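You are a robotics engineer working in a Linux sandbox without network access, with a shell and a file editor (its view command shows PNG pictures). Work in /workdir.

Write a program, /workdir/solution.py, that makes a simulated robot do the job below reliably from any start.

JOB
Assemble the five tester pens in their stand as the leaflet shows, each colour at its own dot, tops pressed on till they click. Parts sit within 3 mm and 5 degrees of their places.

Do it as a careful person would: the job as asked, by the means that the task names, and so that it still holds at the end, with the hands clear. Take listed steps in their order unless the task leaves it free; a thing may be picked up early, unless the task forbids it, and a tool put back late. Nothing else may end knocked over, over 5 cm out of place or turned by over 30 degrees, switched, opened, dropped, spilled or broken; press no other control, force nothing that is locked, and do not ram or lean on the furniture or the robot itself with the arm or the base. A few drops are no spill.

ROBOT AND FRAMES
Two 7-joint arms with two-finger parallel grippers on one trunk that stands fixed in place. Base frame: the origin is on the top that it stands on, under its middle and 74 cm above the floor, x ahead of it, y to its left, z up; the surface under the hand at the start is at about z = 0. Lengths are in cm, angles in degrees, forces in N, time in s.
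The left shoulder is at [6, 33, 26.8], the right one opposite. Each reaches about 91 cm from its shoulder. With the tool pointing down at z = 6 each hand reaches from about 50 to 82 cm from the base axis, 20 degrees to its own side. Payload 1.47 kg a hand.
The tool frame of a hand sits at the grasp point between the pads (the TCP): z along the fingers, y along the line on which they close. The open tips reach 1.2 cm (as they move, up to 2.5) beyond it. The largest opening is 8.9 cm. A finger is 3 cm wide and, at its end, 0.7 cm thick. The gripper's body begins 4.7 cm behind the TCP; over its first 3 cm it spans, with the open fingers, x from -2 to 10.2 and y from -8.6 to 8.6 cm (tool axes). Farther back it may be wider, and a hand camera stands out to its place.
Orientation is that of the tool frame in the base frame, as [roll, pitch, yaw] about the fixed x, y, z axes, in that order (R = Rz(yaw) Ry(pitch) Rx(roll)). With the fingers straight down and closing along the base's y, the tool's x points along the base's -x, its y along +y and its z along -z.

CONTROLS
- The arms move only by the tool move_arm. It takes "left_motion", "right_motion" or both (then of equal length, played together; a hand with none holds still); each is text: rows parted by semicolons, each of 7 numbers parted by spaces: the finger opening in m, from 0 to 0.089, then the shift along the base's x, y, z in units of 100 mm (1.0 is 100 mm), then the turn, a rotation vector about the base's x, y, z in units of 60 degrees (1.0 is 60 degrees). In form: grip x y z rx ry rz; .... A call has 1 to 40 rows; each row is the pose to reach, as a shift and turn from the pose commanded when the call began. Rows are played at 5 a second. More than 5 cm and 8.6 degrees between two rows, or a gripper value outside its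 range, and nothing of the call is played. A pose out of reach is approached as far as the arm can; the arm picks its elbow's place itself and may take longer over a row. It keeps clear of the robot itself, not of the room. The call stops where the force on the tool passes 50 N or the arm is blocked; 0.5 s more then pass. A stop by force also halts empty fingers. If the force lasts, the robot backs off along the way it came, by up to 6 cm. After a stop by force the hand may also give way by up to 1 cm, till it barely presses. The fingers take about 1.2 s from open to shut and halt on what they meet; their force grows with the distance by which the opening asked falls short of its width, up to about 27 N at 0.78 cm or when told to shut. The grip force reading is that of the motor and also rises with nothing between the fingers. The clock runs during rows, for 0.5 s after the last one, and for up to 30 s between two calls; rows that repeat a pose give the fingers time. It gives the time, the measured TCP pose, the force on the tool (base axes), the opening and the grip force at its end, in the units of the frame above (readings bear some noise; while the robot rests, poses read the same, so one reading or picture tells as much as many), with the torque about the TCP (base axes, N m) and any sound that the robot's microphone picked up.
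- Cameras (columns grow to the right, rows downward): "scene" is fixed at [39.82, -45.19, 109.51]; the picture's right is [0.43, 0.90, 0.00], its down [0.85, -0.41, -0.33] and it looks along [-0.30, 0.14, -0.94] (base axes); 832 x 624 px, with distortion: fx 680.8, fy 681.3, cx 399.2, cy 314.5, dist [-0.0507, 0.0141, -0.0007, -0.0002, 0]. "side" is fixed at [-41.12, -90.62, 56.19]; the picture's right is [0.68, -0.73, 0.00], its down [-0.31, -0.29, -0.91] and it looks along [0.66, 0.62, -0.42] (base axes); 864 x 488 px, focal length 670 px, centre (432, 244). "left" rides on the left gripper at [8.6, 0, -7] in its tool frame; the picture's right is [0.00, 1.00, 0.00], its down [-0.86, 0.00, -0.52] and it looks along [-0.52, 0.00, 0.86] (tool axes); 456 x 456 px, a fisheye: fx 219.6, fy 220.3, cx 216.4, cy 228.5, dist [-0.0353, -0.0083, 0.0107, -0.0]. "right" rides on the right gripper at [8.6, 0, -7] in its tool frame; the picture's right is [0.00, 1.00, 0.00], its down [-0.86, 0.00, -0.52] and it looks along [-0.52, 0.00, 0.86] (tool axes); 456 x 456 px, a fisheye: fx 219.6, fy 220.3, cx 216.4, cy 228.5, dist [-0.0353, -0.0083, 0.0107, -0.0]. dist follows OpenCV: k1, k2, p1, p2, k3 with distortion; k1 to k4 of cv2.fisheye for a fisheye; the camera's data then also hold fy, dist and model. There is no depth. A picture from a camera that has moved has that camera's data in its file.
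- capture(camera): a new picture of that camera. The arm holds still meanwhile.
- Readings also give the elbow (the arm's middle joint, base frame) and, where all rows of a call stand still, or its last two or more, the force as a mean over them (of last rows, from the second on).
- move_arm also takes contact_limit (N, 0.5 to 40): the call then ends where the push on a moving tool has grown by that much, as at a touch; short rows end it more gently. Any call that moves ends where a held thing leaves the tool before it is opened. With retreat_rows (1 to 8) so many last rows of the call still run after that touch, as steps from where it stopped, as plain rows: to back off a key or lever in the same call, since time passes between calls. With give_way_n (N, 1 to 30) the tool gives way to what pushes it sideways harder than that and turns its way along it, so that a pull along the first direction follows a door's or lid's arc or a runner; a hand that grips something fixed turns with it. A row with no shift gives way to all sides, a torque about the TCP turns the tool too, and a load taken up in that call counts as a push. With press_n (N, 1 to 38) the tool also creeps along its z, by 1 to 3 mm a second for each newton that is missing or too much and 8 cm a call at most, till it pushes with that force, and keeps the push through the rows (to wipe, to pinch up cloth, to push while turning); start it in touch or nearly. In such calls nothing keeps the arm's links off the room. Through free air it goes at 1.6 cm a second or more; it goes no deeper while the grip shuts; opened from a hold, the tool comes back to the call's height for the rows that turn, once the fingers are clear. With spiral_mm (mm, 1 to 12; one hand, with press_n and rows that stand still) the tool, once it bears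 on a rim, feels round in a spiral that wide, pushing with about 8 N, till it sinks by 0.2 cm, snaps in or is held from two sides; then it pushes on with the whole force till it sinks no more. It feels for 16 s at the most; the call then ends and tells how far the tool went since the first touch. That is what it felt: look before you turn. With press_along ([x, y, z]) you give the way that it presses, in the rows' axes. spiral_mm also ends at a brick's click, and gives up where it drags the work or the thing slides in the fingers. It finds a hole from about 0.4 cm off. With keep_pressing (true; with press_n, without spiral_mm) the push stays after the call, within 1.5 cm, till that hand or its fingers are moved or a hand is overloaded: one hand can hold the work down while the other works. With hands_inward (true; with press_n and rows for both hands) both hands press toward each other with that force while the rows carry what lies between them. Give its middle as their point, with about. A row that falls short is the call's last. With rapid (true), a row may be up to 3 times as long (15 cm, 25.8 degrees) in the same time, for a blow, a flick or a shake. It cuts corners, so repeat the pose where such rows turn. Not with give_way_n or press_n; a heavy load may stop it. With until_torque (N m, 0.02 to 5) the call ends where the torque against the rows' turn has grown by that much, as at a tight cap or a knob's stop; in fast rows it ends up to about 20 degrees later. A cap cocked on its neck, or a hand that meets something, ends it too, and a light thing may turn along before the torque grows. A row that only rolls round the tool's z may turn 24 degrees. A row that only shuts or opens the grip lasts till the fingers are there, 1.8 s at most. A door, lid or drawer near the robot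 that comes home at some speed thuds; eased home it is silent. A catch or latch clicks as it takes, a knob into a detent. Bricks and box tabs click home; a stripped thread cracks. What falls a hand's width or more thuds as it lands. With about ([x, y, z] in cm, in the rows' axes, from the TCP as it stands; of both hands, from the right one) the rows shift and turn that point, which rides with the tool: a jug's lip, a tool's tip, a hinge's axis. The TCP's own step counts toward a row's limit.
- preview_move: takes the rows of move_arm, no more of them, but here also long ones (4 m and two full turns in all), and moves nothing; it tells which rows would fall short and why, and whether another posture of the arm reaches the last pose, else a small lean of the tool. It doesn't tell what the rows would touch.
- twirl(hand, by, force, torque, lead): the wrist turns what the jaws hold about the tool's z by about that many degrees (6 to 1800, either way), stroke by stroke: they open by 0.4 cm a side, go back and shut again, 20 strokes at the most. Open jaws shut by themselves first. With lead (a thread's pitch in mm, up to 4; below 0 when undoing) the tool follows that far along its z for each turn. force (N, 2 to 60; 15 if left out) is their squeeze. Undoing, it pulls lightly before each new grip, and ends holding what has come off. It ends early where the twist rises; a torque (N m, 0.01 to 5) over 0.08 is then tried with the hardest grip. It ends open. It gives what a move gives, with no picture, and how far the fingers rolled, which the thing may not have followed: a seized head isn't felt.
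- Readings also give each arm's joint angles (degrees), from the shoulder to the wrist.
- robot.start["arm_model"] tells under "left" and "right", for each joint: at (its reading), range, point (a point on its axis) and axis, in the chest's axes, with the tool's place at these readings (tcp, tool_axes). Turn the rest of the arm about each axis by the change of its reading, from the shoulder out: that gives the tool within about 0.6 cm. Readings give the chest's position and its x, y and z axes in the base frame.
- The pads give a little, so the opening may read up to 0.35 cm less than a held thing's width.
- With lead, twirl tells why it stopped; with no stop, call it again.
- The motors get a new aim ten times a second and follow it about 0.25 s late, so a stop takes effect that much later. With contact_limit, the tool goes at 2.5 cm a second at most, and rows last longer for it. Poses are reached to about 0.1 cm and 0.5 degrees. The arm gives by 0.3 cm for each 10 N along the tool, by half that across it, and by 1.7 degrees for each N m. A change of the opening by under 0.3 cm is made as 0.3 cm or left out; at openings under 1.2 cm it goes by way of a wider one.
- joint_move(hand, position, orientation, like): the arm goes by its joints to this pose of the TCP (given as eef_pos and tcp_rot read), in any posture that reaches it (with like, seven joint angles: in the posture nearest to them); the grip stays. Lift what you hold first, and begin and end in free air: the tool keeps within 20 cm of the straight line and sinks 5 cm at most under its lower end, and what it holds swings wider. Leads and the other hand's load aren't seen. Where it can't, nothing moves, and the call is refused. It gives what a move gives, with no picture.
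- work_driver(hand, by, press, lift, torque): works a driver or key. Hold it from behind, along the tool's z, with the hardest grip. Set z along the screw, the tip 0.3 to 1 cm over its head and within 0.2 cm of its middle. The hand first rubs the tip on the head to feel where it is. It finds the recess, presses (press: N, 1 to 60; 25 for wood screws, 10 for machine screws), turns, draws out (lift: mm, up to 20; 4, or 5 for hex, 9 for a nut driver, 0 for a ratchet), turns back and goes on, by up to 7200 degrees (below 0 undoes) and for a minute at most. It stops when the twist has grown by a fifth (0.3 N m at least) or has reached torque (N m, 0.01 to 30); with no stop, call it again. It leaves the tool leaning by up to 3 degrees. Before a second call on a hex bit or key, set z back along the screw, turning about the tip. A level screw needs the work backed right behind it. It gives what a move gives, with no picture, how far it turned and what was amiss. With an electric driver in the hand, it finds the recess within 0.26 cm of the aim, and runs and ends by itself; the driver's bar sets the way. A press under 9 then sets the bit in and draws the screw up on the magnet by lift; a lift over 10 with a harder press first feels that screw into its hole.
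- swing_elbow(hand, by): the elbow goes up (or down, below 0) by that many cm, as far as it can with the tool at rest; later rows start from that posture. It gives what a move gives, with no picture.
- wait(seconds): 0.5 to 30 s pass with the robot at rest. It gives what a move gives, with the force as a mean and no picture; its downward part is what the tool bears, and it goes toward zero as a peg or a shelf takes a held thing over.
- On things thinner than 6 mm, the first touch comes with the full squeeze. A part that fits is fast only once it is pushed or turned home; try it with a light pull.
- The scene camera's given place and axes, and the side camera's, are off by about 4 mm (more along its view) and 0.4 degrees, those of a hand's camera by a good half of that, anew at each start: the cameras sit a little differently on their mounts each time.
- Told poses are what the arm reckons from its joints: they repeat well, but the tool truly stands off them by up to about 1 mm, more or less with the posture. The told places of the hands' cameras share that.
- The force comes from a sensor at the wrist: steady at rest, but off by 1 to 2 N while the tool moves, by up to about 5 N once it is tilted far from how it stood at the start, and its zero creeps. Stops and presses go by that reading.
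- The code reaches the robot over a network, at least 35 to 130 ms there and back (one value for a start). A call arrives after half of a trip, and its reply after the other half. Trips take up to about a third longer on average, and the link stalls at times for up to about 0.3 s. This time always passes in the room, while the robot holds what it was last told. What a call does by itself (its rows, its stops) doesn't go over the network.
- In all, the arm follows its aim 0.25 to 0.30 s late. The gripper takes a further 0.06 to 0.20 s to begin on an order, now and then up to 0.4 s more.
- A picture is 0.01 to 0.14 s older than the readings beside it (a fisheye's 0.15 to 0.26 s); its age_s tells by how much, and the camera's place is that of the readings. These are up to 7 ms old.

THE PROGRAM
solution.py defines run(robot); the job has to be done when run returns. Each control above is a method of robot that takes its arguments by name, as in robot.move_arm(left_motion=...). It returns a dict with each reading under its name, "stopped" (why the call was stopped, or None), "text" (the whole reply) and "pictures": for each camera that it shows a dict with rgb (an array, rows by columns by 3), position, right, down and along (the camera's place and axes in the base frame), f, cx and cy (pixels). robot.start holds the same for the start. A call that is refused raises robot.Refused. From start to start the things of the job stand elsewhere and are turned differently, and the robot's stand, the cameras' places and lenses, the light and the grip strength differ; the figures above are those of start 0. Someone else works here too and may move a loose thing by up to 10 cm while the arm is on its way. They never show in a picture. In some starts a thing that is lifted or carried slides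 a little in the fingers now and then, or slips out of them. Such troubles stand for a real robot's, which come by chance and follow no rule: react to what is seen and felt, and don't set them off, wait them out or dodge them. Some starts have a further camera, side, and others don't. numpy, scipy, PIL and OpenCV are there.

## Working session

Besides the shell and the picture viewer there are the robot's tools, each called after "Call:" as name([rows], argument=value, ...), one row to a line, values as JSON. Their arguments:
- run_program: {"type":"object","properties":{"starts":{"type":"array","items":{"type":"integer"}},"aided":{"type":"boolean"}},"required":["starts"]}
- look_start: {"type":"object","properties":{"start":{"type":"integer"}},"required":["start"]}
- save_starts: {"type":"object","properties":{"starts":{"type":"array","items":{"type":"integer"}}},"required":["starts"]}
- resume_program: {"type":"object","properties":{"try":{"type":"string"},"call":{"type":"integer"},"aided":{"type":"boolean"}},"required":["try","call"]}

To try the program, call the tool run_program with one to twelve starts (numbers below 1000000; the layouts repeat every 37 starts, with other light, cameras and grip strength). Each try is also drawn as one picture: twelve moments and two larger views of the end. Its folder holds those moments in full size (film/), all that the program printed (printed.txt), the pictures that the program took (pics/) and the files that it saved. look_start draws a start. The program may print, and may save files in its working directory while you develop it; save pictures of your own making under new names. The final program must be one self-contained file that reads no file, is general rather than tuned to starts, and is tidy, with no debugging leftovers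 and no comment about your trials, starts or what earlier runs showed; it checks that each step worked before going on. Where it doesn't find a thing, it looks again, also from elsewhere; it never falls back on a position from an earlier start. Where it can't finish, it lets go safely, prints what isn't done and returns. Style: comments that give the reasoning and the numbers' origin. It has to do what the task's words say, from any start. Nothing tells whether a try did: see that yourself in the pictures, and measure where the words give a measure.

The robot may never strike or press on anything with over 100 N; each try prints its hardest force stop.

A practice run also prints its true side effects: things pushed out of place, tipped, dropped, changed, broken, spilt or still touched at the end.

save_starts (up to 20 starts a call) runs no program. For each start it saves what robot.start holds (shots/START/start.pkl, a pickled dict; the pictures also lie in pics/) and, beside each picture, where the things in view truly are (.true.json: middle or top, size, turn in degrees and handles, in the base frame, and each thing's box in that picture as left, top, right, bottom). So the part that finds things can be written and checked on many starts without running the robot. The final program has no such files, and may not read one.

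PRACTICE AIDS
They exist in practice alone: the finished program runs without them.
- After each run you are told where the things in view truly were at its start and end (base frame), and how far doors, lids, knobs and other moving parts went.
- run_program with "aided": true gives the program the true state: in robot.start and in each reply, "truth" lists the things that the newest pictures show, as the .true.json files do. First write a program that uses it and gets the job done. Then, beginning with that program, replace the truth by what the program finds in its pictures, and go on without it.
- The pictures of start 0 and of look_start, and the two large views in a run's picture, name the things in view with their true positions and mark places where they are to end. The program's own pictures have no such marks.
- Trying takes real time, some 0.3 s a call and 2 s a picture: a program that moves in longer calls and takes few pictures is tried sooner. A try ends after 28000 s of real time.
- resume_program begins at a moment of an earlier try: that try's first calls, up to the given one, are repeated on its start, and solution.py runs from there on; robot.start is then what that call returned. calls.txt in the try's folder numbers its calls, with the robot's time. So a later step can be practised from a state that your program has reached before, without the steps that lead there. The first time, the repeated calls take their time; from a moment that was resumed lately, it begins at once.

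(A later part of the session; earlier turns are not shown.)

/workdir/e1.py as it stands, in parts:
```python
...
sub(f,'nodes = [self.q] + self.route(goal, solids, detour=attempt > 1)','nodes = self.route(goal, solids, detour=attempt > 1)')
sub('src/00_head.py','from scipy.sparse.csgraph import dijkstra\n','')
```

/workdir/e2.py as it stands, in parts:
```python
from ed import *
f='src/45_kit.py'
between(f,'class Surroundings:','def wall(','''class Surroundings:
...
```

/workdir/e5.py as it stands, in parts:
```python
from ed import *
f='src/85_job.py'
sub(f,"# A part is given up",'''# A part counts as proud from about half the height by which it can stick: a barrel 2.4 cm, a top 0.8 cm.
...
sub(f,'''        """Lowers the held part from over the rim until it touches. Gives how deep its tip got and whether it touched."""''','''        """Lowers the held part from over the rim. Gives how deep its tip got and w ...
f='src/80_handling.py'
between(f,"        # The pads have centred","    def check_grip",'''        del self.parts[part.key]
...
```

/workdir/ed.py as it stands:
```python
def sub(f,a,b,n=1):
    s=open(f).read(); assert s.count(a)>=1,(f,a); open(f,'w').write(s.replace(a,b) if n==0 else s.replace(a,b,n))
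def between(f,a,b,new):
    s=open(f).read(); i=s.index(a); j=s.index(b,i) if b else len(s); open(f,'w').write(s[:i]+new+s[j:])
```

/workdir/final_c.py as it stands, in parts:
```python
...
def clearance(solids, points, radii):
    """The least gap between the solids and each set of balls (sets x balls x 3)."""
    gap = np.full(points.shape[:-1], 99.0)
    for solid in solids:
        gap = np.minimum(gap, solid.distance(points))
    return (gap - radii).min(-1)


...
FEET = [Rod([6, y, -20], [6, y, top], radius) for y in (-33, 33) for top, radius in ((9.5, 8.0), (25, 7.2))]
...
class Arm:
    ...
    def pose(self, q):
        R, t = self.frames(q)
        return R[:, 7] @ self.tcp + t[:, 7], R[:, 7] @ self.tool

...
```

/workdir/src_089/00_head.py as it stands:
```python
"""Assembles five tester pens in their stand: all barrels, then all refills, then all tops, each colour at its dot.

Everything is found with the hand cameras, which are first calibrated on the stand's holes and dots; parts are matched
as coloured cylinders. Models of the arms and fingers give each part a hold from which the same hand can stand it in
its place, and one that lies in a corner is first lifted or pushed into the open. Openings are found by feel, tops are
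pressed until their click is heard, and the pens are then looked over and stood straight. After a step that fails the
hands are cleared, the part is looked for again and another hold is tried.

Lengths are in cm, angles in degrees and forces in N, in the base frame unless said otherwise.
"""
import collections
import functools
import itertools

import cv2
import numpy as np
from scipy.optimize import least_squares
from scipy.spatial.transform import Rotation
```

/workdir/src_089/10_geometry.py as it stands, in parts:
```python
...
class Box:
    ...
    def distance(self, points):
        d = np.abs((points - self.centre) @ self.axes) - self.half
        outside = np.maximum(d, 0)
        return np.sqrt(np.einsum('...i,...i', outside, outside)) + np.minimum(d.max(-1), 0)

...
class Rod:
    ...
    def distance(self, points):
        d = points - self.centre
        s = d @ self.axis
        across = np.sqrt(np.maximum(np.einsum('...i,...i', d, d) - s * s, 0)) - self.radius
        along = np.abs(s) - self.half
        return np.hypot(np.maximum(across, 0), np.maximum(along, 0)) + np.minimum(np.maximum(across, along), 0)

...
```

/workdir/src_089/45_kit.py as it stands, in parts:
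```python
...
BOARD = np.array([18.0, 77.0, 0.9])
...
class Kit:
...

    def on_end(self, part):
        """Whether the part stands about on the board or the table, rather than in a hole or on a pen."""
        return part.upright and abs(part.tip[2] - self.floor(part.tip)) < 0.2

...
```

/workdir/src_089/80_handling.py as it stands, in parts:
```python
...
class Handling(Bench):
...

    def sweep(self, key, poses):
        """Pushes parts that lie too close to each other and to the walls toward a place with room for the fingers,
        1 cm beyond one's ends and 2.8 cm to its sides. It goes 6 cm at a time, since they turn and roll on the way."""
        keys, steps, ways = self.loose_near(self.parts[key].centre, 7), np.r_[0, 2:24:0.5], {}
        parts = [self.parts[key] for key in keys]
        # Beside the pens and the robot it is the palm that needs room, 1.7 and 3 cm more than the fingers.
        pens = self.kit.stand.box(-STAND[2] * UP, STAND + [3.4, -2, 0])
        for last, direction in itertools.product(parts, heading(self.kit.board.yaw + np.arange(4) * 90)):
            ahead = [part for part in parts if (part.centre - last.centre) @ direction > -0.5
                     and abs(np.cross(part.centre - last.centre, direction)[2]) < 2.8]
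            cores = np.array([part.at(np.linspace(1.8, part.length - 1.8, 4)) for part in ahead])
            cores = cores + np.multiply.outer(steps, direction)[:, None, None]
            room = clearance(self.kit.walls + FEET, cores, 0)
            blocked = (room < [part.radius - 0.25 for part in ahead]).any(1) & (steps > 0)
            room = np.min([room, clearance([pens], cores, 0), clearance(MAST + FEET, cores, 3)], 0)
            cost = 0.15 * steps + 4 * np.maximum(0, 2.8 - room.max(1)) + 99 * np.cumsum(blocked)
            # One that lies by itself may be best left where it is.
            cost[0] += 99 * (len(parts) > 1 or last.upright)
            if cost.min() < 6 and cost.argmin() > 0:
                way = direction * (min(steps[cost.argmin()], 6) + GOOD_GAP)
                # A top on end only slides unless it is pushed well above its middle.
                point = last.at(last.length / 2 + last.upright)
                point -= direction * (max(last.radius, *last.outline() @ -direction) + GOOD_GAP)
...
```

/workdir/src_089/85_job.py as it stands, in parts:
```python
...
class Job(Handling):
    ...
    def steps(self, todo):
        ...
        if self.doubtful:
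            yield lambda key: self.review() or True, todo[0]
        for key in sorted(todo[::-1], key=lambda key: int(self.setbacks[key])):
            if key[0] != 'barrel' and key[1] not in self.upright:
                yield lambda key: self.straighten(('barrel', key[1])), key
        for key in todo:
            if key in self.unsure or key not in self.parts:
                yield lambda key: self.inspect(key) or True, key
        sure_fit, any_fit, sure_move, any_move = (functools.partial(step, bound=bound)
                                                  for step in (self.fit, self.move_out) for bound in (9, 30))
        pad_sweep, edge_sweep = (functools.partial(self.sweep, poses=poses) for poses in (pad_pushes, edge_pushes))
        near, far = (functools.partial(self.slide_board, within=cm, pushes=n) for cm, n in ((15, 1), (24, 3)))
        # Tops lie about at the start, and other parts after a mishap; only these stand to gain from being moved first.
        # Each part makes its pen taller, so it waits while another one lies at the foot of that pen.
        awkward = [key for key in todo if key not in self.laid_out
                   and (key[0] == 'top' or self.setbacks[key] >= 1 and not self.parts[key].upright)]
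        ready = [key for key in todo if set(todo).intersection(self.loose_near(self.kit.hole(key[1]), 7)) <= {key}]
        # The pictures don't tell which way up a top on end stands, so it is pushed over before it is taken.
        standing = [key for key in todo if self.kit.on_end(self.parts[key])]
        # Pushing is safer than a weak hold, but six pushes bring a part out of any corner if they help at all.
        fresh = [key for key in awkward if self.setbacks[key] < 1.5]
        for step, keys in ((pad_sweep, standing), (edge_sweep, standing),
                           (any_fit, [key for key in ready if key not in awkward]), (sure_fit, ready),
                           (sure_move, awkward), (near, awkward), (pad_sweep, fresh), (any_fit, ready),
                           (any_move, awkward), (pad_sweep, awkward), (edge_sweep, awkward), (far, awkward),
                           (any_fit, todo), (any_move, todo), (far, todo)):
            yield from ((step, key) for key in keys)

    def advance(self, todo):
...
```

```bash
cd /workdir; python3 - <<'P'
from ed import *
f='src/45_kit.py'
sub(f,"    def on_end(self, part):",'''    def inland(self, points):
        """How far inside the board's edge these points lie."""
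        return (self.plate.half - np.abs((points - self.plate.centre) @ self.plate.axes))[..., :2].min(-1)

    def on_end(self, part):''')
f='src/80_handling.py'
sub(f,"    def sweep(self, key, poses):","    def sweep(self, key, poses, margin=-np.inf):")
sub(f,'''It goes 6 cm at a time, since they turn and roll on the way."""''','''It goes 6 cm at a time, since they turn and roll on the way.
        Parts on the board are kept `margin` cm from its edge, or brought farther in."""''')
sub(f,"""            room = clearance(self.kit.walls + FEET, cores, 0)
            blocked = (room < [part.radius - 0.25 for part in ahead]).any(1) & (steps > 0)
""","""            room, inland = clearance(self.kit.walls + FEET, cores, 0), self.kit.inland(cores.mean(2))
            brink = (inland[0] > 0) & (inland < np.minimum(margin, inland[0] + 1))
            blocked = (brink | (room < [part.radius - 0.25 for part in ahead])).any(1) & (steps > 0)
""")
f='src/85_job.py'
between(f,"        sure_fit, any_fit, sure_move, any_move =","        near, far =","""        sure_fit, any_fit = (functools.partial(self.fit, bound=bound) for bound in (9, 30))
        # The middle bound admits a top held squarely from end to end.
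        sure_move, fair_move, any_move = (functools.partial(self.move_out, bound=bound) for bound in (9, 14, 30))
        pad_sweep, edge_sweep = (functools.partial(self.sweep, poses=poses) for poses in (pad_pushes, edge_pushes))
        # A top swings aside by up to 1.2 cm when it is pushed. Over the board's edge it would roll far.
        safe_sweep = functools.partial(pad_sweep, margin=1.2)
""")
between(f,"        # Pushing is safer than a weak hold","            yield from ((step, key)","""        # Six pushes bring a part out of any corner, if they help at all.
        stubborn = [key for key in awkward if self.setbacks[key] >= 1.5]
        for step, keys in ((pad_sweep, standing), (edge_sweep, standing),
                           (any_fit, [key for key in ready if key not in awkward]), (sure_fit, ready),
                           (sure_move, awkward), (near, awkward), (fair_move, stubborn), (safe_sweep, awkward),
                           (any_fit, ready), (fair_move, awkward), (any_move, stubborn), (pad_sweep, awkward),
                           (any_move, awkward), (edge_sweep, awkward), (far, awkward),
                           (any_fit, todo), (any_move, todo), (far, todo)):
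""")
f='src/00_head.py'
sub(f,"import itertools\n","import itertools\nimport warnings\n")
sub(f,"from scipy.spatial.transform import Rotation","""from scipy.spatial.transform import Rotation

# With the tool's x upright, roll and yaw turn about the same axis; any split between them gives the same pose.
warnings.filterwarnings('ignore', 'Gimbal lock')""")
P
./build.sh dbg.py; export OMP_NUM_THREADS=1; (python3 t14.py 0 > o0.txt 2>&1 &) ; python3 t14.py 1 > o1.txt 2>&1; sleep 15; cat o0.txt o1.txt | sort -n | sed 's/ c[0-9.]*\]/]/g; s/sweep/sw/g' | cut -c1-250
```

```text
0 red:L6.4/8>4 [SLIDE gre r 5,0] [sw bla r -0,6] ora:L6.3/11>2 blu:Le10.6/14>4 gre:Le<12.0/17>6 bla:Le<12.6/17>4  30s
1 blu:L0.7/2>3 [sw red r 0,6] [sw red r 0,6] [sw red l 0,6] [sw red l 0,4] red:S<0.6/7  15s
2 blu:L<4.7/8>4 [SLIDE red l 5,0] bla:L<5.3/9>5 red:Le<8.0/11>5  22s
3 gre:L<4.1/7>3 red:L4.8/6>4 blu:L5.6/8>2 bla:L3.0/4>2  22s
4 red:S<0.8/7 gre:L4.1/6>4 [sw blu l 0,6] [sw blu r 0,6] blu:Le6.7/9>4  13s
5 gre:L<2.9/6>5 red:Le7.5/9>2 bla:L2.4/5>2 [SLIDE ora r 5,0] [sw ora r -0,6] [sw ora l -0,3] ora:L<0.4/4>3 [sw blu r -0,6] [sw blu r -0,6] [sw blu l -0,6] blu:L<0.5/4>4  42s
6 red:L<2.2/5>2 blu:L5.5/7>3 bla:L5.7/7>4  17s
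7 [SLIDE ora l 5,0] [sw red r -0,2] [sw red r -0,6] [sw red r -0,6] [sw red r -0,4] [sw ora l 0,-6] [sw ora r 0,-6] [sw ora r -0,6] [sw ora r -0,6] [sw ora l 0,-6] [sw ora r 0,-6] [sw ora r -0,6] [sw ora r 0,-6] [sw ora r -0,6] [sw ora r 0,-6] [sw or
8 red:L0.3/3>5 bla:L<3.9/8>8 [SLIDE ora l 5,0] [sw ora l -0,6] ora:L<4.4/8>9  19s
9 ora:L1.8/6>5 red:L0.3/3>5 [SLIDE blu r 0,-5] blu:Le8.3/12>4  20s
10 red:L<1.4/5>5 blu:L<1.0/4>5  11s
11 red:S2.0/9 blu:L0.7/2>3 bla:L2.1/5>3  13s
12 bla:L<4.8/8>5 [SLIDE ora l 5,0] ora:L<5.0/8>4 [sw red r 0,-2] red:L4.2/5>3 blu:L1.7/4>4  17s
13 red:L<1.9/5>3 blu:L<4.3/6>2 ora:L<3.8/6>2 bla:L4.8/6>2  28s
14 bla:L2.3/4>3 [sw red l 0,6] [sw red l 0,6] [sw red l 0,5] blu:L0.3/2>4 red:L5.8/7>4  19s
15 gre:L<2.3/7>5 [sw blu r 0,6] [sw blu r 0,6] bla:L2.6/6>3 blu:L4.4/8>2 red:L8.0/10>4  24s
16 red:L<2.7/7>5 [SLIDE blu l 5,0] [sw blu l -0,6] [sw blu l -0,6] [sw blu r -0,6] blu:L0.3/2>5  15s
17 red:S0.3/4 [SLIDE gre r 5,0] [sw ora r -0,2] [sw ora r -0,6] [sw ora r -0,2] [sw ora r 0,-2] [sw ora r 0,-2] [sw blu r -0,6] [sw gre l 0,-6] [sw gre r 0,-6] [sw gre r -0,6] [sw gre r 0,-6] [sw gre r -0,6] [sw gre r 0,-6] [sw gre r -0,6] [sw gre r 
18 red:L5.1/7>3 bla:L6.3/9>1 [sw blu r 0,6] [SLIDE blu r 5,0] [sw blu l -0,6] [sw blu r -0,4] blu:L<0.3/3>4  21s
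19 red:L3.4/6>5 [SLIDE bla l 5,0] [sw bla r -0,6] blu:Le7.7/11>4 [sw bla l 0,-6] [sw bla r -0,6] [sw bla l 0,-6] [sw bla r -0,6] [sw bla r -0,6] [sw bla l -0,4] bla:L<0.5/3>5  27s
20 [sw red r 0,2] [sw red r 0,6] [sw red r 0,6] [sw red r 0,2] blu:L4.6/9>4 red:L<0.9/4>5  23s
21 red:S0.5/4 gre:L<0.5/4>11 blu:L8.2/13>5  15s
22 red:L6.6/9>3 [sw blu l 0,6] [sw blu l 0,6] [sw blu r 0,6] bla:S0.7/6 [sw blu r 0,6] blu:L6.9/9>3  16s
23 red:L<1.2/5>4 [sw blu l 0,6] [sw blu l 0,5] bla:L<3.0/6>6 blu:L7.1/10>10  18s
24 [sw red l 0,2] [sw red l 0,2] [sw red l 0,2] [sw red l 0,2] [sw red l 0,2] [sw red l 0,2] [sw red l 0,2] [sw red l 0,2] bla:L<4.4/8>5 [sw red l 0,2] STUCK red blue 26s
25 ora:L2.8/6>3 red:L3.1/6>4 [sw bla r 0,6] [sw bla r 0,6] bla:L<9.0/14>5  11s
26 red:S0.8/3 ora:L5.8/8>3  7s
27 red:S0.4/4 [sw bla r 0,6] bla:Le9.6/13>2  7s
28 [SLIDE gre r 0,5] [sw gre l 0,6] gre:L<0.8/4>32 [sw red l 0,6] [sw red l -0,-2] [sw red l 0,6] [sw red l 0,4] blu:L<3.1/6>6 red:L<9.2/12>8 gre:L2.5/5>6  39s
29 red:L<3.6/6>2 bla:L2.2/4>3 [sw ora r 0,6] ora:L0.3/2>3 [sw blu l 0,6] [sw blu l 0,6] [sw blu r 0,6] blu:L0.3/2>3  24s
30 red:L0.4/2>2 [SLIDE ora r 5,0] [sw ora l -0,6] [sw ora l -0,3] ora:L<0.4/3>3 [sw blu r -0,6] [sw blu r -0,6] [sw blu r -0,2] STUCK blue black 25s
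31 blu:L<1.5/4>5 red:Le<7.4/11>7  18s
32 [SLIDE red l 5,0] [sw red l -0,6] [sw red r 0,-2] [sw red l -0,6] [sw red r -0,6] red:L0.5/3>6 [sw blu r 0,-2] [sw blu l 0,-2] [sw blu l -0,2] [sw blu l 0,-2] [sw blu l -0,2] [sw blu l 0,-2] [sw blu l -0,2] [sw blu l 0,-2] [sw blu l -0,2] [sw blu 
33 red:S0.3/5 [SLIDE ora r 5,0] [sw blu r 0,-2] [sw blu r 0,-2] [sw blu r -0,2] [sw blu r 0,-2] [sw blu r -0,2] gre:L4.3/9>3 [sw blu r 0,-2] [sw blu r -0,2] [sw blu r 0,-2] [sw blu r -0,2] [sw blu r 0,-2] [sw blu r -0,2] [sw blu r 0,-2] [sw blu r -0,
34 red:L4.1/5>4 [sw blu r 0,6] [sw blu r 0,6] blu:L<6.6/11>7  26s
35 bla:L<1.2/4>6 [sw ora l 0,6] ora:S0.9/6 red:Le<8.4/11>6  14s
```

```bash
cd /workdir; python3 - <<'P'
from ed import *
f='src/45_kit.py'
between(f,"    def inland(self, points):","    def on_end(",'''    def inland(self, points):
        """How far inside the board's long edges these points lie."""
        return BOARD[0] / 2 - np.abs((points - self.board.origin) @ self.board.axes[:, 0])

''')
f='src/80_handling.py'
sub(f,"Parts on the board are kept `margin` cm from its edge, or brought farther in.","Parts on the board are kept `margin` cm from its long edges, or brought farther in.")
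sub(f,"brink = (inland[0] > 0) & (inland < np.minimum(margin, inland[0] + 1))","brink = (self.kit.plate.distance(cores[0].mean(1)) < 0.9) & (inland < np.minimum(margin, inland[0] + 1))")
f='src/85_job.py'
sub(f,"Over the board's edge it would roll far.","Off the board's side it would roll to the robot.")
between(f,"        stubborn = [key","            yield from ((step, key)","""        fresh = [key for key in awkward if self.setbacks[key] < 1.5]
        for step, keys in ((pad_sweep, standing), (edge_sweep, standing),
                           (any_fit, [key for key in ready if key not in awkward]), (sure_fit, ready),
                           (sure_move, awkward), (near, awkward), (safe_sweep, fresh), (any_fit, ready),
                           (fair_move, awkward), (pad_sweep, fresh), (any_move, awkward),
                           (pad_sweep, awkward), (edge_sweep, awkward), (far, awkward),
                           (any_fit, todo), (any_move, todo), (far, todo)):
""")
P
sed -n '/def sweep/,/def slide_board/p' src/80_handling.py; sed -n '/^class Box/,/^class /p' src/10_geometry.py | head -30
```

```text
    def sweep(self, key, poses, margin=-np.inf):
        """Pushes parts that lie too close to each other and to the walls toward a place with room for the fingers,
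        1 cm beyond one's ends and 2.8 cm to its sides. It goes 6 cm at a time, since they turn and roll on the way.
        Parts on the board are kept `margin` cm from its long edges, or brought farther in."""
        keys, steps, ways = self.loose_near(self.parts[key].centre, 7), np.r_[0, 2:24:0.5], {}
        parts = [self.parts[key] for key in keys]
        # Beside the pens and the robot it is the palm that needs room, 1.7 and 3 cm more than the fingers.
        pens = self.kit.stand.box(-STAND[2] * UP, STAND + [3.4, -2, 0])
        for last, direction in itertools.product(parts, heading(self.kit.board.yaw + np.arange(4) * 90)):
            ahead = [part for part in parts if (part.centre - last.centre) @ direction > -0.5
                     and abs(np.cross(part.centre - last.centre, direction)[2]) < 2.8]
            cores = np.array([part.at(np.linspace(1.8, part.length - 1.8, 4)) for part in ahead])
            cores = cores + np.multiply.outer(steps, direction)[:, None, None]
            room, inland = clearance(self.kit.walls + FEET, cores, 0), self.kit.inland(cores.mean(2))
            brink = (self.kit.plate.distance(cores[0].mean(1)) < 0.9) & (inland < np.minimum(margin, inland[0] + 1))
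            blocked = (brink | (room < [part.radius - 0.25 for part in ahead])).any(1) & (steps > 0)
            room = np.min([room, clearance([pens], cores, 0), clearance(MAST + FEET, cores, 3)], 0)
            cost = 0.15 * steps + 4 * np.maximum(0, 2.8 - room.max(1)) + 99 * np.cumsum(blocked)
            # One that lies by itself may be best left where it is.
            cost[0] += 99 * (len(parts) > 1 or last.upright)
            if cost.min() < 6 and cost.argmin() > 0:
                way = direction * (min(steps[cost.argmin()], 6) + GOOD_GAP)
                # A top on end only slides unless it is pushed well above its middle.
                point = last.at(last.length / 2 + last.upright)
                point -= direction * (max(last.radius, *last.outline() @ -direction) + GOOD_GAP)
                option = easiest(self.pushes(poses(point, way, last.radius - FLOOR_GAP), way, self.around(last),
                                             self.around(last, *(part.key for part in ahead))))
                if option:
                    ways[option.effort + 3 * cost.min()] = option, way, ahead
        if not ways:
            return False
        option, way, ahead = ways[min(ways)]
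        self.unsure.update(keys)
        gone = self.push(option, way, 4)
        for part in ahead:
            self.parts[part.key] = part.placed(part.tip + unit(way) * max(gone - GOOD_GAP, 0), part.axis)
        if gone < 1.5:
            raise Trouble('the parts jammed')
        return True

    def slide_board(self, key, within, pushes):
class Box:
    def __init__(self, centre, axes, size):
        self.centre, self.axes, self.half = np.asarray(centre, float), axes, np.asarray(size, float) / 2
        self.bound = np.linalg.norm(self.half)

    def distance(self, points):
        d = np.abs((points - self.centre) @ self.axes) - self.half
        outside = np.maximum(d, 0)
        return np.sqrt(np.einsum('...i,...i', outside, outside)) + np.minimum(d.max(-1), 0)

    def hides(self, points, eye):
        """Whether the box lies between the eye and each point."""
        start, ray = (eye - self.centre) @ self.axes, (points - eye) @ self.axes + 1e-9
        a, b = (-self.half - start) / ray, (self.half - start) / ray
        enters, leaves = np.minimum(a, b).max(-1), np.maximum(a, b).min(-1)
        return (enters < leaves) & (enters < 1) & (leaves > 0)


class Rod:
```

```bash
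cd /workdir; python3 - <<'P'
from ed import *
sub('src/80_handling.py',"brink = (self.kit.plate.distance(cores[0].mean(1)) < 0.9) & (inland","brink = (inland[0] > 0) & (inland")
P
./build.sh dbg.py; awk 'length>120' src/*.py; python3 -c "import ast;ast.parse(open('solution.py').read())"
```

```text
(no output)
```

Call:
run_program(starts=[634,625,629,636,646,648,661,659], aided=true)

```text
start 634: the program ran to its end; ended at 1404 s after 799 calls; force stops 0; side effects: none; picture: runs/090_start634/film.png
truly, at the start (base frame, cm): black pen barrel middle [26.9, 7.4, 2.7], turned -90.0 degrees; bare black refill middle [30.5, -36.4, 6.6], turned -90.0 degrees; blue pen barrel middle [26.9, 20.0, 2.7], turned -90.0 degrees; bare blue refill middle [30.5, -48.8, 6.6], turned -90.0 degrees; red pen barrel middle [26.9, 11.6, 2.7], turned -90.0 degrees; bare red refill middle [30.5, -40.4, 6.6], turned -90.0 degrees; green pen barrel middle [26.9, 3.2, 2.7], turned -90.0 degrees; bare green refill middle [30.5, -32.2, 6.6], turned -90.0 degrees; orange pen barrel middle [26.9, 15.8, 2.7], turned -90.0 degrees; bare orange refill middle [30.5, -44.7, 6.6], turned -90.0 degrees; black pen top middle [26.2, -40.4, 1.5], turned 57.0 degrees; blue pen top middle [20.0, -45.5, 1.5], turned -14.0 degrees; red pen top middle [32.1, -51.7, 1.5], turned 92.0 degrees; green pen top middle [19.6, -30.2, 1.5], turned 26.0 degrees; orange pen top middle [19.8, -36.7, 1.5], turned 14.0 degrees; blue letter tile middle [8.8, -83.9, 4.1], turned -90.0 degrees
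truly, at the end (base frame, cm): black pen barrel middle [28.3, -6.2, 7.4], turned -117.0 degrees; bare black refill middle [28.3, -6.2, 6.9], turned 165.0 degrees; blue pen barrel middle [28.5, -10.3, 7.4], turned -154.0 degrees; bare blue refill middle [28.6, -10.3, 6.9], turned -30.0 degrees; red pen barrel middle [28.8, -14.5, 7.4], turned -126.0 degrees; bare red refill middle [28.8, -14.5, 6.9], turned -47.0 degrees; green pen barrel middle [29.0, -18.8, 7.4], turned -107.0 degrees; orange pen barrel middle [29.3, -22.9, 7.4], turned 116.0 degrees; bare orange refill middle [29.3, -22.9, 6.9], turned -31.0 degrees; black pen top middle [28.3, -6.2, 14.3], turned 176.0 degrees; blue pen top middle [28.5, -10.3, 14.3], turned 83.0 degrees; red pen top middle [28.8, -14.5, 14.3], turned 163.0 degrees; green pen top middle [29.0, -18.8, 14.3], turned -76.0 degrees; orange pen top middle [29.3, -22.9, 14.3], turned -84.0 degrees
#504 push r [  5.  24. -90. -40.] [4.6  0.01] f 15 c3.5 gone 4.4
  #538 review stand [ 28.03 -14.48   5.95] 3.6 board [ 29.01 -14.43   0.96] 3.2
#628 push r [  5.5   0.  -90.  -25. ] [-0.35  6.39] f 4 c4.5 gone 6.4
  #644 REFUSED left 
#678 push r [ 5.5  0.  90.  -0.1] [-5.89 -0.33] f 4 c5.8 gone 5.9
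#722 push r [  8.5   0.   90.  -18. ] [ 0.35 -6.39] f 4 c3.0 gone 6.4
  #766 seat top orange 3 [ 0.12 -0.1  -0.07] true [-0.06 -0.09 -0.05]
  #766 straighten top orange
END missing [] n 799 cpu 103

start 625: the program ran to its end; ended at 2008 s after 1195 calls; force stops 0; side effects: none; picture: runs/090_start625/film.png
truly, at the start (base frame, cm): black pen barrel middle [21.9, 2.4, 2.7], turned -90.0 degrees; bare black refill middle [25.5, -41.4, 6.6], turned -90.0 degrees; blue pen barrel middle [21.9, 15.0, 2.7], turned -90.0 degrees; bare blue refill middle [25.5, -53.8, 6.6], turned -90.0 degrees; red pen barrel middle [21.9, 6.6, 2.7], turned -90.0 degrees; bare red refill middle [25.5, -45.4, 6.6], turned -90.0 degrees; green pen barrel middle [21.9, -1.8, 2.7], turned -90.0 degrees; bare green refill middle [25.5, -37.2, 6.6], turned -90.0 degrees; orange pen barrel middle [21.9, 10.8, 2.7], turned -90.0 degrees; bare orange refill middle [25.5, -49.7, 6.6], turned -90.0 degrees; black pen top middle [20.9, -49.6, 1.5], turned 26.0 degrees; blue pen top middle [22.9, -51.1, 1.5], turned -2.0 degrees; red pen top middle [23.5, -61.8, 0.6], turned -107.0 degrees; green pen top middle [18.0, -33.3, 1.5], turned 46.0 degrees; orange pen top middle [14.6, -41.0, 1.5], turned -30.0 degrees; tester pen leaflet middle [45.5, -11.8, 13.3], turned -93.0 degrees
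truly, at the end (base frame, cm): black pen barrel middle [24.1, -11.1, 7.4], turned 129.0 degrees; bare black refill middle [24.1, -11.1, 6.9], turned -40.0 degrees; blue pen barrel middle [24.5, -15.4, 7.4], turned 117.0 degrees; bare blue refill middle [24.5, -15.4, 6.9], turned -52.0 degrees; red pen barrel middle [24.9, -19.5, 7.4], turned 121.0 degrees; bare red refill middle [24.9, -19.4, 6.9], turned -48.0 degrees; green pen barrel middle [25.1, -23.7, 7.4], turned 117.0 degrees; bare green refill middle [25.1, -23.7, 6.9], turned -97.0 degrees; orange pen barrel middle [25.6, -27.9, 7.4], turned 117.0 degrees; bare orange refill middle [25.6, -27.9, 6.9], turned -7.0 degrees; black pen top middle [24.1, -11.1, 14.3], turned 130.0 degrees; blue pen top middle [24.5, -15.4, 14.3], turned -123.0 degrees; red pen top middle [24.9, -19.5, 14.3], turned -60.0 degrees; green pen top middle [25.1, -23.7, 14.3], turned 162.0 degrees; orange pen top middle [25.6, -27.9, 14.3], turned -84.0 degrees
  #350 LOST refill green
  #350 review stand [ 20.92 -19.6    5.94] 0.9 board [ 21.74 -19.55   0.94] -0.1
  #444 search refill green
#627 push r [  5.  24. -90. -32.] [ 4.6  -0.01] f 15 c3.1 gone 4.4
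  #661 review stand [ 22.96 -19.67   5.94] 4.0 board [ 23.87 -19.52   0.94] 3.1
#777 push r [  8.5   0.   90.  -25. ] [ 0.35 -6.39] f 4 c4.4 gone 6.4
#827 push r [  8.5   0.   90.  -10. ] [ 0.35 -6.39] f 4 c3.1 gone 5.2
#844 push r [  5.5   0.  -90.    0.1] [ 0.24 -4.39] f 4 c3.4 gone 4.4
#858 push r [  5.5   0.  -90.  -18. ] [ 0.13 -2.4 ] f 4 c2.7 gone 2.4
#961 push r [  5.  24. -90. -25.] [2.94 0.16] f 15 c4.7 gone 2.7
  #996 review stand [ 24.05 -19.62   5.94] 5.6 board [ 25.01 -19.5    0.94] 4.8
#1051 take top green l [3.  0.1] c4.4/12 op 3.9 [ 0.08  0.14 -0.09] tilt 90
  #1162 seat top orange 3 [ 0.19 -0.04  0.05] true [-0.07  0.   -0.04]
  #1162 straighten top orange
  #1193 seat top orange 3 [ 0.18 -0.03  0.05] true [-0.07  0.   -0.04]
END missing [] n 1195 cpu 145

start 629: the program ran to its end; ended at 1693 s after 947 calls; force stops 0; side effects: none; picture: runs/090_start629/film.png
truly, at the start (base frame, cm): black pen barrel middle [21.9, 7.4, 2.7], turned -90.0 degrees; bare black refill middle [25.5, -36.4, 6.6], turned -90.0 degrees; blue pen barrel middle [21.9, 20.0, 2.7], turned -90.0 degrees; bare blue refill middle [25.5, -48.8, 6.6], turned -90.0 degrees; red pen barrel middle [21.9, 11.6, 2.7], turned -90.0 degrees; bare red refill middle [25.5, -40.4, 6.6], turned -90.0 degrees; green pen barrel middle [21.9, 3.2, 2.7], turned -90.0 degrees; bare green refill middle [25.5, -32.2, 6.6], turned -90.0 degrees; orange pen barrel middle [21.9, 15.8, 2.7], turned -90.0 degrees; bare orange refill middle [25.5, -44.7, 6.6], turned -90.0 degrees; black pen top middle [22.9, -38.9, 1.5], turned 17.0 degrees; blue pen top middle [22.9, -48.0, 1.5], turned -16.0 degrees; red pen top middle [26.1, -54.4, 0.8], turned -112.0 degrees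; green pen top middle [18.4, -26.7, 1.5], turned 93.0 degrees; orange pen top middle [21.0, -28.6, 1.5], turned 160.0 degrees; sign post middle [9.8, -86.7, 7.0], turned -90.0 degrees
truly, at the end (base frame, cm): black pen barrel middle [23.4, -6.1, 7.4], turned 131.0 degrees; bare black refill middle [23.4, -6.1, 6.9], turned -16.0 degrees; blue pen barrel middle [23.5, -10.3, 7.4], turned 114.0 degrees; bare blue refill middle [23.5, -10.3, 6.9], turned -10.0 degrees; red pen barrel middle [23.9, -14.5, 7.4], turned 124.0 degrees; bare red refill middle [23.9, -14.5, 6.9], turned -53.0 degrees; green pen barrel middle [23.9, -18.8, 7.4], turned 117.0 degrees; bare green refill middle [23.9, -18.8, 6.9], turned -74.0 degrees; orange pen barrel middle [24.3, -22.9, 7.4], turned 115.0 degrees; bare orange refill middle [24.3, -22.9, 6.9], turned -54.0 degrees; black pen top middle [23.3, -6.1, 14.3], turned 54.0 degrees; blue pen top middle [23.5, -10.3, 14.3], turned 81.0 degrees; red pen top middle [23.9, -14.5, 14.3], turned 94.0 degrees; green pen top middle [24.0, -18.7, 14.3], turned -143.0 degrees; orange pen top middle [24.3, -22.9, 14.3], turned -144.0 degrees
truly, parts that move: door lever turns from 0 (shut) to 40 (open) degrees: -0 at the start, -0 to -0 on the way, -0 at the end
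#472 push r [  5.  24. -90. -40.] [ 4.6 -0. ] f 15 c4.1 gone 4.4
  #505 review stand [ 22.98 -14.53   6.  ] 3.6 board [ 23.98 -14.49   0.91] 3.2
#620 push r [ 5.5  0.  90.  -0.1] [ 0.33 -5.89] f 4 c2.9 gone 5.9
  #647 HELD off blue top [-0.08  0.01  0.07] tilt 103
Setback: no hand gets to the stand with the blue top
  #645 join r [19.66, -8.89, 22.67] F [-0.3, -0.7, -0.4] w 1.23 []
#700 push r [  5.5   0.   90.  -10. ] [ 0.36 -6.39] f 4 c4.0 gone 6.4
#712 push r [ 8.5  0.  90.  -0.1] [ 0.36 -6.39] f 4 c4.4 gone 6.4
#725 push r [  8.5   0.  -90.  -10. ] [ 0.19 -3.39] f 4 c4.0 gone 3.4
  #757 HELD off black top [-0.06 -0.01  0.11] tilt 115
#765 take top orange r [ 8. 32.] c8.7/14 op 2.2 [ 0.09  0.06 -0.06] tilt 90
#802 take top green l [ 8. 10.] c10.6/15 op 4.4 [-0.01  0.05 -0.06] tilt 90
Setback: the fingers closed to 0.3 cm on the green top
  #871 move r [26.24, 27.97, 3.05] F [-0.8, -0.3, 0.2] w 2.31 []
END missing [] n 947 cpu 121

start 636: the program ran to its end; ended at 1401 s after 822 calls; force stops 0; side effects: none; picture: runs/090_start636/film.png
truly, at the start (base frame, cm): black pen barrel middle [21.9, 12.4, 2.7], turned -90.0 degrees; bare black refill middle [25.5, -31.4, 6.6], turned -90.0 degrees; blue pen barrel middle [21.9, 25.0, 2.7], turned -90.0 degrees; bare blue refill middle [25.5, -43.8, 6.6], turned -90.0 degrees; red pen barrel middle [21.9, 16.6, 2.7], turned -90.0 degrees; bare red refill middle [25.5, -35.4, 6.6], turned -90.0 degrees; green pen barrel middle [21.9, 8.2, 2.7], turned -90.0 degrees; bare green refill middle [25.5, -27.2, 6.6], turned -90.0 degrees; orange pen barrel middle [21.9, 20.8, 2.7], turned -90.0 degrees; bare orange refill middle [25.5, -39.7, 6.6], turned -90.0 degrees; black pen top middle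 [17.6, -35.5, 3.5], turned -90.0 degrees; blue pen top middle [22.8, -41.2, 1.5], turned -15.0 degrees; red pen top middle [22.2, -45.1, 1.5], turned -5.0 degrees; green pen top middle [17.6, -27.1, 3.5], turned -90.0 degrees; orange pen top middle [15.0, -32.1, 1.5], turned -4.0 degrees; sign post middle [9.8, -81.7, 7.0], turned -90.0 degrees
truly, at the end (base frame, cm): black pen barrel middle [23.1, -1.1, 7.4], turned 131.0 degrees; bare black refill middle [23.2, -1.2, 6.9], turned -15.0 degrees; blue pen barrel middle [23.4, -5.4, 7.4], turned 132.0 degrees; bare blue refill middle [23.4, -5.3, 6.9], turned -82.0 degrees; red pen barrel middle [23.6, -9.6, 7.4], turned 125.0 degrees; bare red refill middle [23.6, -9.6, 6.9], turned -44.0 degrees; green pen barrel middle [23.8, -13.7, 7.4], turned 123.0 degrees; bare green refill middle [23.8, -13.7, 6.9], turned -112.0 degrees; orange pen barrel middle [23.9, -18.0, 7.4], turned 128.0 degrees; bare orange refill middle [23.9, -18.0, 6.9], turned -41.0 degrees; black pen top middle [23.1, -1.1, 14.3], turned -150.0 degrees; blue pen top middle [23.3, -5.2, 14.3], turned 134.0 degrees; red pen top middle [23.6, -9.6, 14.3], turned 115.0 degrees; green pen top middle [23.8, -13.7, 14.3], turned -100.0 degrees; orange pen top middle [23.9, -18.0, 14.3], turned -97.0 degrees
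Setback: the left hand was stopped short
  #468 move l [28.2, -35.12, 7.93] F [-2.0, 0.4, 1.6] w 5.08 ['stopped in row 1 (left hand
  #504 review stand [22.76 -9.55  5.93] 2.8 board [23.75 -9.5   0.95] 2.7
#599 push l [ 5.  24.  90.  -0.1] [ 0.16 -3.4 ] f 4 c3.0 gone 3.4
#731 push l [ 5. 24. 90. 18.] [ 0.3  -6.39] f 4 c6.3 gone 6.4
#747 take top orange r [  0. -40.] c12.0/17 op 4.4 [ 0.01 -0.1  -0.1 ] tilt 90
END missing [] n 822 cpu 99

start 646: the program ran to its end; ended at 1630 s after 926 calls; force stops 0; side effects: none; picture: runs/090_start646/film.png
truly, at the start (base frame, cm): black pen barrel middle [21.9, 7.4, 2.7], turned -90.0 degrees; bare black refill middle [25.5, -36.4, 6.6], turned -90.0 degrees; blue pen barrel middle [21.9, 20.0, 2.7], turned -90.0 degrees; bare blue refill middle [25.5, -48.8, 6.6], turned -90.0 degrees; red pen barrel middle [21.9, 11.6, 2.7], turned -90.0 degrees; bare red refill middle [25.5, -40.4, 6.6], turned -90.0 degrees; green pen barrel middle [21.9, 3.2, 2.7], turned -90.0 degrees; bare green refill middle [25.5, -32.2, 6.6], turned -90.0 degrees; orange pen barrel middle [21.9, 15.8, 2.7], turned -90.0 degrees; bare orange refill middle [25.5, -44.7, 6.6], turned -90.0 degrees; black pen top middle [17.6, -40.5, 3.5], turned -90.0 degrees; blue pen top middle [21.0, -42.5, 1.5], turned -2.0 degrees; red pen top middle [15.5, -56.0, 0.6], turned -129.0 degrees; green pen top middle [14.9, -31.6, 1.5], turned -2.0 degrees; orange pen top middle [21.5, -37.9, 1.5], turned -46.0 degrees; tester pen leaflet middle [45.1, -7.2, 13.3], turned -95.0 degrees
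truly, at the end (base frame, cm): black pen barrel middle [23.3, -6.0, 7.4], turned 116.0 degrees; bare black refill middle [23.3, -6.1, 6.9], turned -31.0 degrees; blue pen barrel middle [23.4, -10.4, 7.4], turned 115.0 degrees; bare blue refill middle [23.4, -10.4, 6.9], turned -134.0 degrees; red pen barrel middle [23.8, -14.5, 7.4], turned 115.0 degrees; bare red refill middle [23.7, -14.5, 6.9], turned -121.0 degrees; green pen barrel middle [24.0, -18.8, 7.4], turned 123.0 degrees; bare green refill middle [24.0, -18.7, 6.9], turned -91.0 degrees; orange pen barrel middle [24.2, -22.9, 7.4], turned 121.0 degrees; bare orange refill middle [24.2, -22.9, 6.9], turned -138.0 degrees; black pen top middle [23.3, -6.0, 14.3], turned 168.0 degrees; blue pen top middle [23.4, -10.4, 14.3], turned -168.0 degrees; red pen top middle [23.8, -14.5, 14.3], turned 82.0 degrees; green pen top middle [24.0, -18.8, 14.3], turned 168.0 degrees; orange pen top middle [24.2, -22.9, 14.3], turned -43.0 degrees
  #465 REFUSED right 
#493 push r [  5.  24. -90. -40.] [ 4.6 -0. ] f 15 c4.4 gone 4.4
  #528 review stand [ 22.93 -14.59   5.96] 3.0 board [ 23.97 -14.53   0.96] 3.1
#669 push l [ 8.5 14.  90.  18. ] [ 0.34 -6.39] f 4 c6.3 gone 6.4
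#684 push l [ 5. 24. 90. 18.] [ 0.34 -6.39] f 4 c6.1 gone 6.4
#709 push r [  8.5   0.   90.  -25. ] [ 0.34 -6.39] f 4 c3.7 gone 6.4
#731 push r [  8.5  14.   90.  -10. ] [ 0.34 -6.39] f 4 c4.3 gone 6.4
#746 push r [  5.5   0.   90.  -10. ] [ 0.29 -5.39] f 4 c2.4 gone 5.4
  #785 REFUSED right 
#811 push r [  8.5   0.   90.  -18. ] [ 0.26 -4.89] f 4 c3.0 gone 5.0
  #875 NO SNAP ('top', 'green') 0.77*
  #886 push_home top green
  #894 straighten top green
END missing [] n 926 cpu 123

start 648: the program ran to its end; ended at 1147 s after 684 calls; force stops 0; side effects: none; picture: runs/090_start648/film.png
truly, at the start (base frame, cm): black pen barrel middle [21.9, 12.4, 2.7], turned -90.0 degrees; bare black refill middle [25.5, -31.4, 6.6], turned -90.0 degrees; blue pen barrel middle [21.9, 25.0, 2.7], turned -90.0 degrees; bare blue refill middle [25.5, -43.8, 6.6], turned -90.0 degrees; red pen barrel middle [21.9, 16.6, 2.7], turned -90.0 degrees; bare red refill middle [25.5, -35.4, 6.6], turned -90.0 degrees; green pen barrel middle [21.9, 8.2, 2.7], turned -90.0 degrees; bare green refill middle [25.5, -27.2, 6.6], turned -90.0 degrees; orange pen barrel middle [21.9, 20.8, 2.7], turned -90.0 degrees; bare orange refill middle [25.5, -39.7, 6.6], turned -90.0 degrees; black pen top middle [14.8, -38.0, 1.5], turned -13.0 degrees; blue pen top middle [15.3, -46.4, 1.5], turned 39.0 degrees; red pen top middle [23.7, -49.7, 0.6], turned -120.0 degrees; green pen top middle [17.6, -27.1, 3.5], turned -90.0 degrees; orange pen top middle [17.6, -31.3, 3.5], turned -90.0 degrees; tester pen leaflet middle [48.7, -17.7, 13.3], turned -89.0 degrees
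truly, at the end (base frame, cm): black pen barrel middle [23.2, -1.1, 7.4], turned 161.0 degrees; bare black refill middle [23.3, -1.1, 6.9], turned -8.0 degrees; blue pen barrel middle [23.5, -5.3, 7.4], turned 131.0 degrees; bare blue refill middle [23.5, -5.4, 6.9], turned -60.0 degrees; red pen barrel middle [23.6, -9.5, 7.4], turned 116.0 degrees; bare red refill middle [23.6, -9.5, 6.9], turned -53.0 degrees; green pen barrel middle [24.0, -13.7, 7.4], turned 123.0 degrees; bare green refill middle [24.0, -13.7, 6.9], turned -65.0 degrees; orange pen barrel middle [24.1, -17.9, 7.4], turned 161.0 degrees; bare orange refill middle [24.1, -17.9, 6.9], turned -39.0 degrees; black pen top middle [23.2, -1.1, 14.3], turned 99.0 degrees; blue pen top middle [23.5, -5.3, 14.3], turned 161.0 degrees; red pen top middle [23.6, -9.5, 14.3], turned 25.0 degrees; green pen top middle [24.0, -13.7, 14.3], turned -87.0 degrees; orange pen top middle [24.1, -17.9, 14.3], turned -112.0 degrees
#498 push r [  5.  24. -90. -40.] [4.6 0. ] f 15 c4.1 gone 4.4
  #534 review stand [23.01 -9.52  5.92] 2.9 board [24.05 -9.48  0.91] 3.0
#599 push r [  5.5   0.   90.  -25. ] [ 0.15 -2.9 ] f 4 c4.0 gone 2.9
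#644 push r [  8.5   0.   90.  -32. ] [ 0.34 -6.39] f 4 c5.3 gone 6.4
END missing [] n 684 cpu 78

start 661: the program ran to its end; ended at 1271 s after 773 calls; force stops 0; side effects: none; picture: runs/090_start661/film.png
truly, at the start (base frame, cm): black pen barrel middle [21.9, 27.4, 2.7], turned -90.0 degrees; bare black refill middle [25.5, -16.3, 6.6], turned -90.0 degrees; blue pen barrel middle [21.9, 40.0, 2.7], turned -90.0 degrees; bare blue refill middle [25.5, -28.8, 6.6], turned -90.0 degrees; red pen barrel middle [21.9, 31.6, 2.7], turned -90.0 degrees; bare red refill middle [25.5, -20.4, 6.6], turned -90.0 degrees; green pen barrel middle [21.9, 23.2, 2.7], turned -90.0 degrees; bare green refill middle [25.5, -12.1, 6.6], turned -90.0 degrees; orange pen barrel middle [21.9, 35.8, 2.7], turned -90.0 degrees; bare orange refill middle [25.5, -24.6, 6.6], turned -90.0 degrees; black pen top middle [21.5, -20.1, 1.5], turned -45.0 degrees; blue pen top middle [22.2, -23.1, 1.5], turned -38.0 degrees; red pen top middle [15.0, -25.0, 1.5], turned -15.0 degrees; green pen top middle [17.6, -12.1, 3.5], turned -90.0 degrees; orange pen top middle [17.6, -16.3, 3.5], turned -90.0 degrees; tester pen leaflet middle [49.4, 2.8, 13.3], turned -91.0 degrees
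truly, at the end (base frame, cm): black pen barrel middle [23.2, 13.9, 7.4], turned 116.0 degrees; bare black refill middle [23.2, 13.9, 6.9], turned -75.0 degrees; blue pen barrel middle [23.5, 9.8, 7.4], turned 115.0 degrees; bare blue refill middle [23.5, 9.8, 6.9], turned -76.0 degrees; red pen barrel middle [23.6, 5.5, 7.4], turned 114.0 degrees; bare red refill middle [23.6, 5.5, 6.9], turned -77.0 degrees; green pen barrel middle [23.8, 1.4, 7.4], turned 115.0 degrees; bare green refill middle [23.8, 1.5, 6.9], turned -84.0 degrees; orange pen barrel middle [24.1, -2.9, 7.4], turned 115.0 degrees; bare orange refill middle [24.1, -2.9, 6.9], turned -87.0 degrees; black pen top middle [23.2, 13.9, 14.3], turned 4.0 degrees; blue pen top middle [34.7, -50.7, 0.6], turned -65.0 degrees; red pen top middle [23.6, 5.5, 14.3], turned 115.0 degrees; green pen top middle [23.8, 1.4, 14.3], turned -85.0 degrees; orange pen top middle [24.1, -2.9, 14.3], turned -75.0 degrees
#440 push l [  5.  24.  90. -10.] [ 4.6 -0. ] f 15 c1.5 gone 4.1
  #473 review stand [22.89  5.57  5.91] 2.8 board [23.85  5.59  0.92] 2.9
#610 push l [  8.5   0.  -90.  -10. ] [ 0.32 -6.39] f 4 c1.7 gone 6.4
#623 push l [  8.5  14.  -90.  -10. ] [ 0.32 -6.39] f 4 c2.0 gone 6.4
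#635 push l [  8.5  14.  -90.  -10. ] [ 0.12 -2.4 ] f 4 c2.2 gone 2.4
  #642 LOST top blue
  #642 search top blue
END missing [('top', 'blue')] n 773 cpu 94

start 659: the program ran to its end; ended at 1385 s after 805 calls; force stops 0; side effects: none; picture: runs/090_start659/film.png
truly, at the start (base frame, cm): black pen barrel middle [26.9, 7.4, 2.7], turned -90.0 degrees; bare black refill middle [30.5, -36.4, 6.6], turned -90.0 degrees; blue pen barrel middle [26.9, 20.0, 2.7], turned -90.0 degrees; bare blue refill middle [30.5, -48.8, 6.6], turned -90.0 degrees; red pen barrel middle [26.9, 11.6, 2.7], turned -90.0 degrees; bare red refill middle [30.5, -40.4, 6.6], turned -90.0 degrees; green pen barrel middle [26.9, 3.2, 2.7], turned -90.0 degrees; bare green refill middle [30.5, -32.2, 6.6], turned -90.0 degrees; orange pen barrel middle [26.9, 15.8, 2.7], turned -90.0 degrees; bare orange refill middle [30.5, -44.7, 6.6], turned -90.0 degrees; black pen top middle [27.7, -41.9, 1.5], turned -22.0 degrees; blue pen top middle [28.0, -45.1, 1.5], turned -14.0 degrees; red pen top middle [25.3, -52.3, 1.5], turned 72.0 degrees; green pen top middle [22.6, -32.1, 3.5], turned -90.0 degrees; orange pen top middle [19.9, -36.7, 1.5], turned -11.0 degrees; tester pen leaflet middle [48.8, -5.3, 13.3], turned -88.0 degrees
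truly, at the end (base frame, cm): black pen barrel middle [28.3, -6.2, 7.4], turned -129.0 degrees; bare black refill middle [28.4, -6.2, 6.9], turned 175.0 degrees; blue pen barrel middle [28.5, -10.3, 7.4], turned -156.0 degrees; bare blue refill middle [28.6, -10.3, 6.9], turned -32.0 degrees; red pen barrel middle [28.8, -14.6, 7.4], turned -110.0 degrees; bare red refill middle [28.8, -14.6, 6.9], turned -53.0 degrees; green pen barrel middle [29.0, -18.7, 7.4], turned -154.0 degrees; bare green refill middle [28.9, -18.7, 6.9], turned -52.0 degrees; orange pen barrel middle [29.3, -22.9, 7.4], turned 115.0 degrees; bare orange refill middle [29.3, -22.9, 6.9], turned -10.0 degrees; black pen top middle [28.3, -6.2, 14.3], turned 156.0 degrees; blue pen top middle [28.5, -10.3, 14.3], turned 162.0 degrees; red pen top middle [28.8, -14.6, 14.3], turned 94.0 degrees; green pen top middle [29.0, -18.7, 14.3], turned -45.0 degrees; orange pen top middle [29.3, -22.9, 14.3], turned 146.0 degrees
#462 push r [  5.  24. -90. -32.] [4.6  0.01] f 15 c3.8 gone 4.4
  #496 review stand [ 28.12 -14.53   5.92] 3.4 board [ 29.11 -14.54   0.9 ] 3.2
#587 push r [  5.5   0.  -90.  -25. ] [-0.35  6.39] f 4 c4.7 gone 6.4
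#602 push l [  5.5   0.  -90.   10. ] [-0.19  3.39] f 4 c4.0 gone 3.3
#689 push r [ 8.5  0.  90.  -0.1] [ 0.35 -6.39] f 4 c3.4 gone 6.4
#745 push r [  5.5   0.  -90.  -10. ] [ 0.33 -5.89] f 4 c4.3 gone 5.9
END missing [] n 805 cpu 97
```

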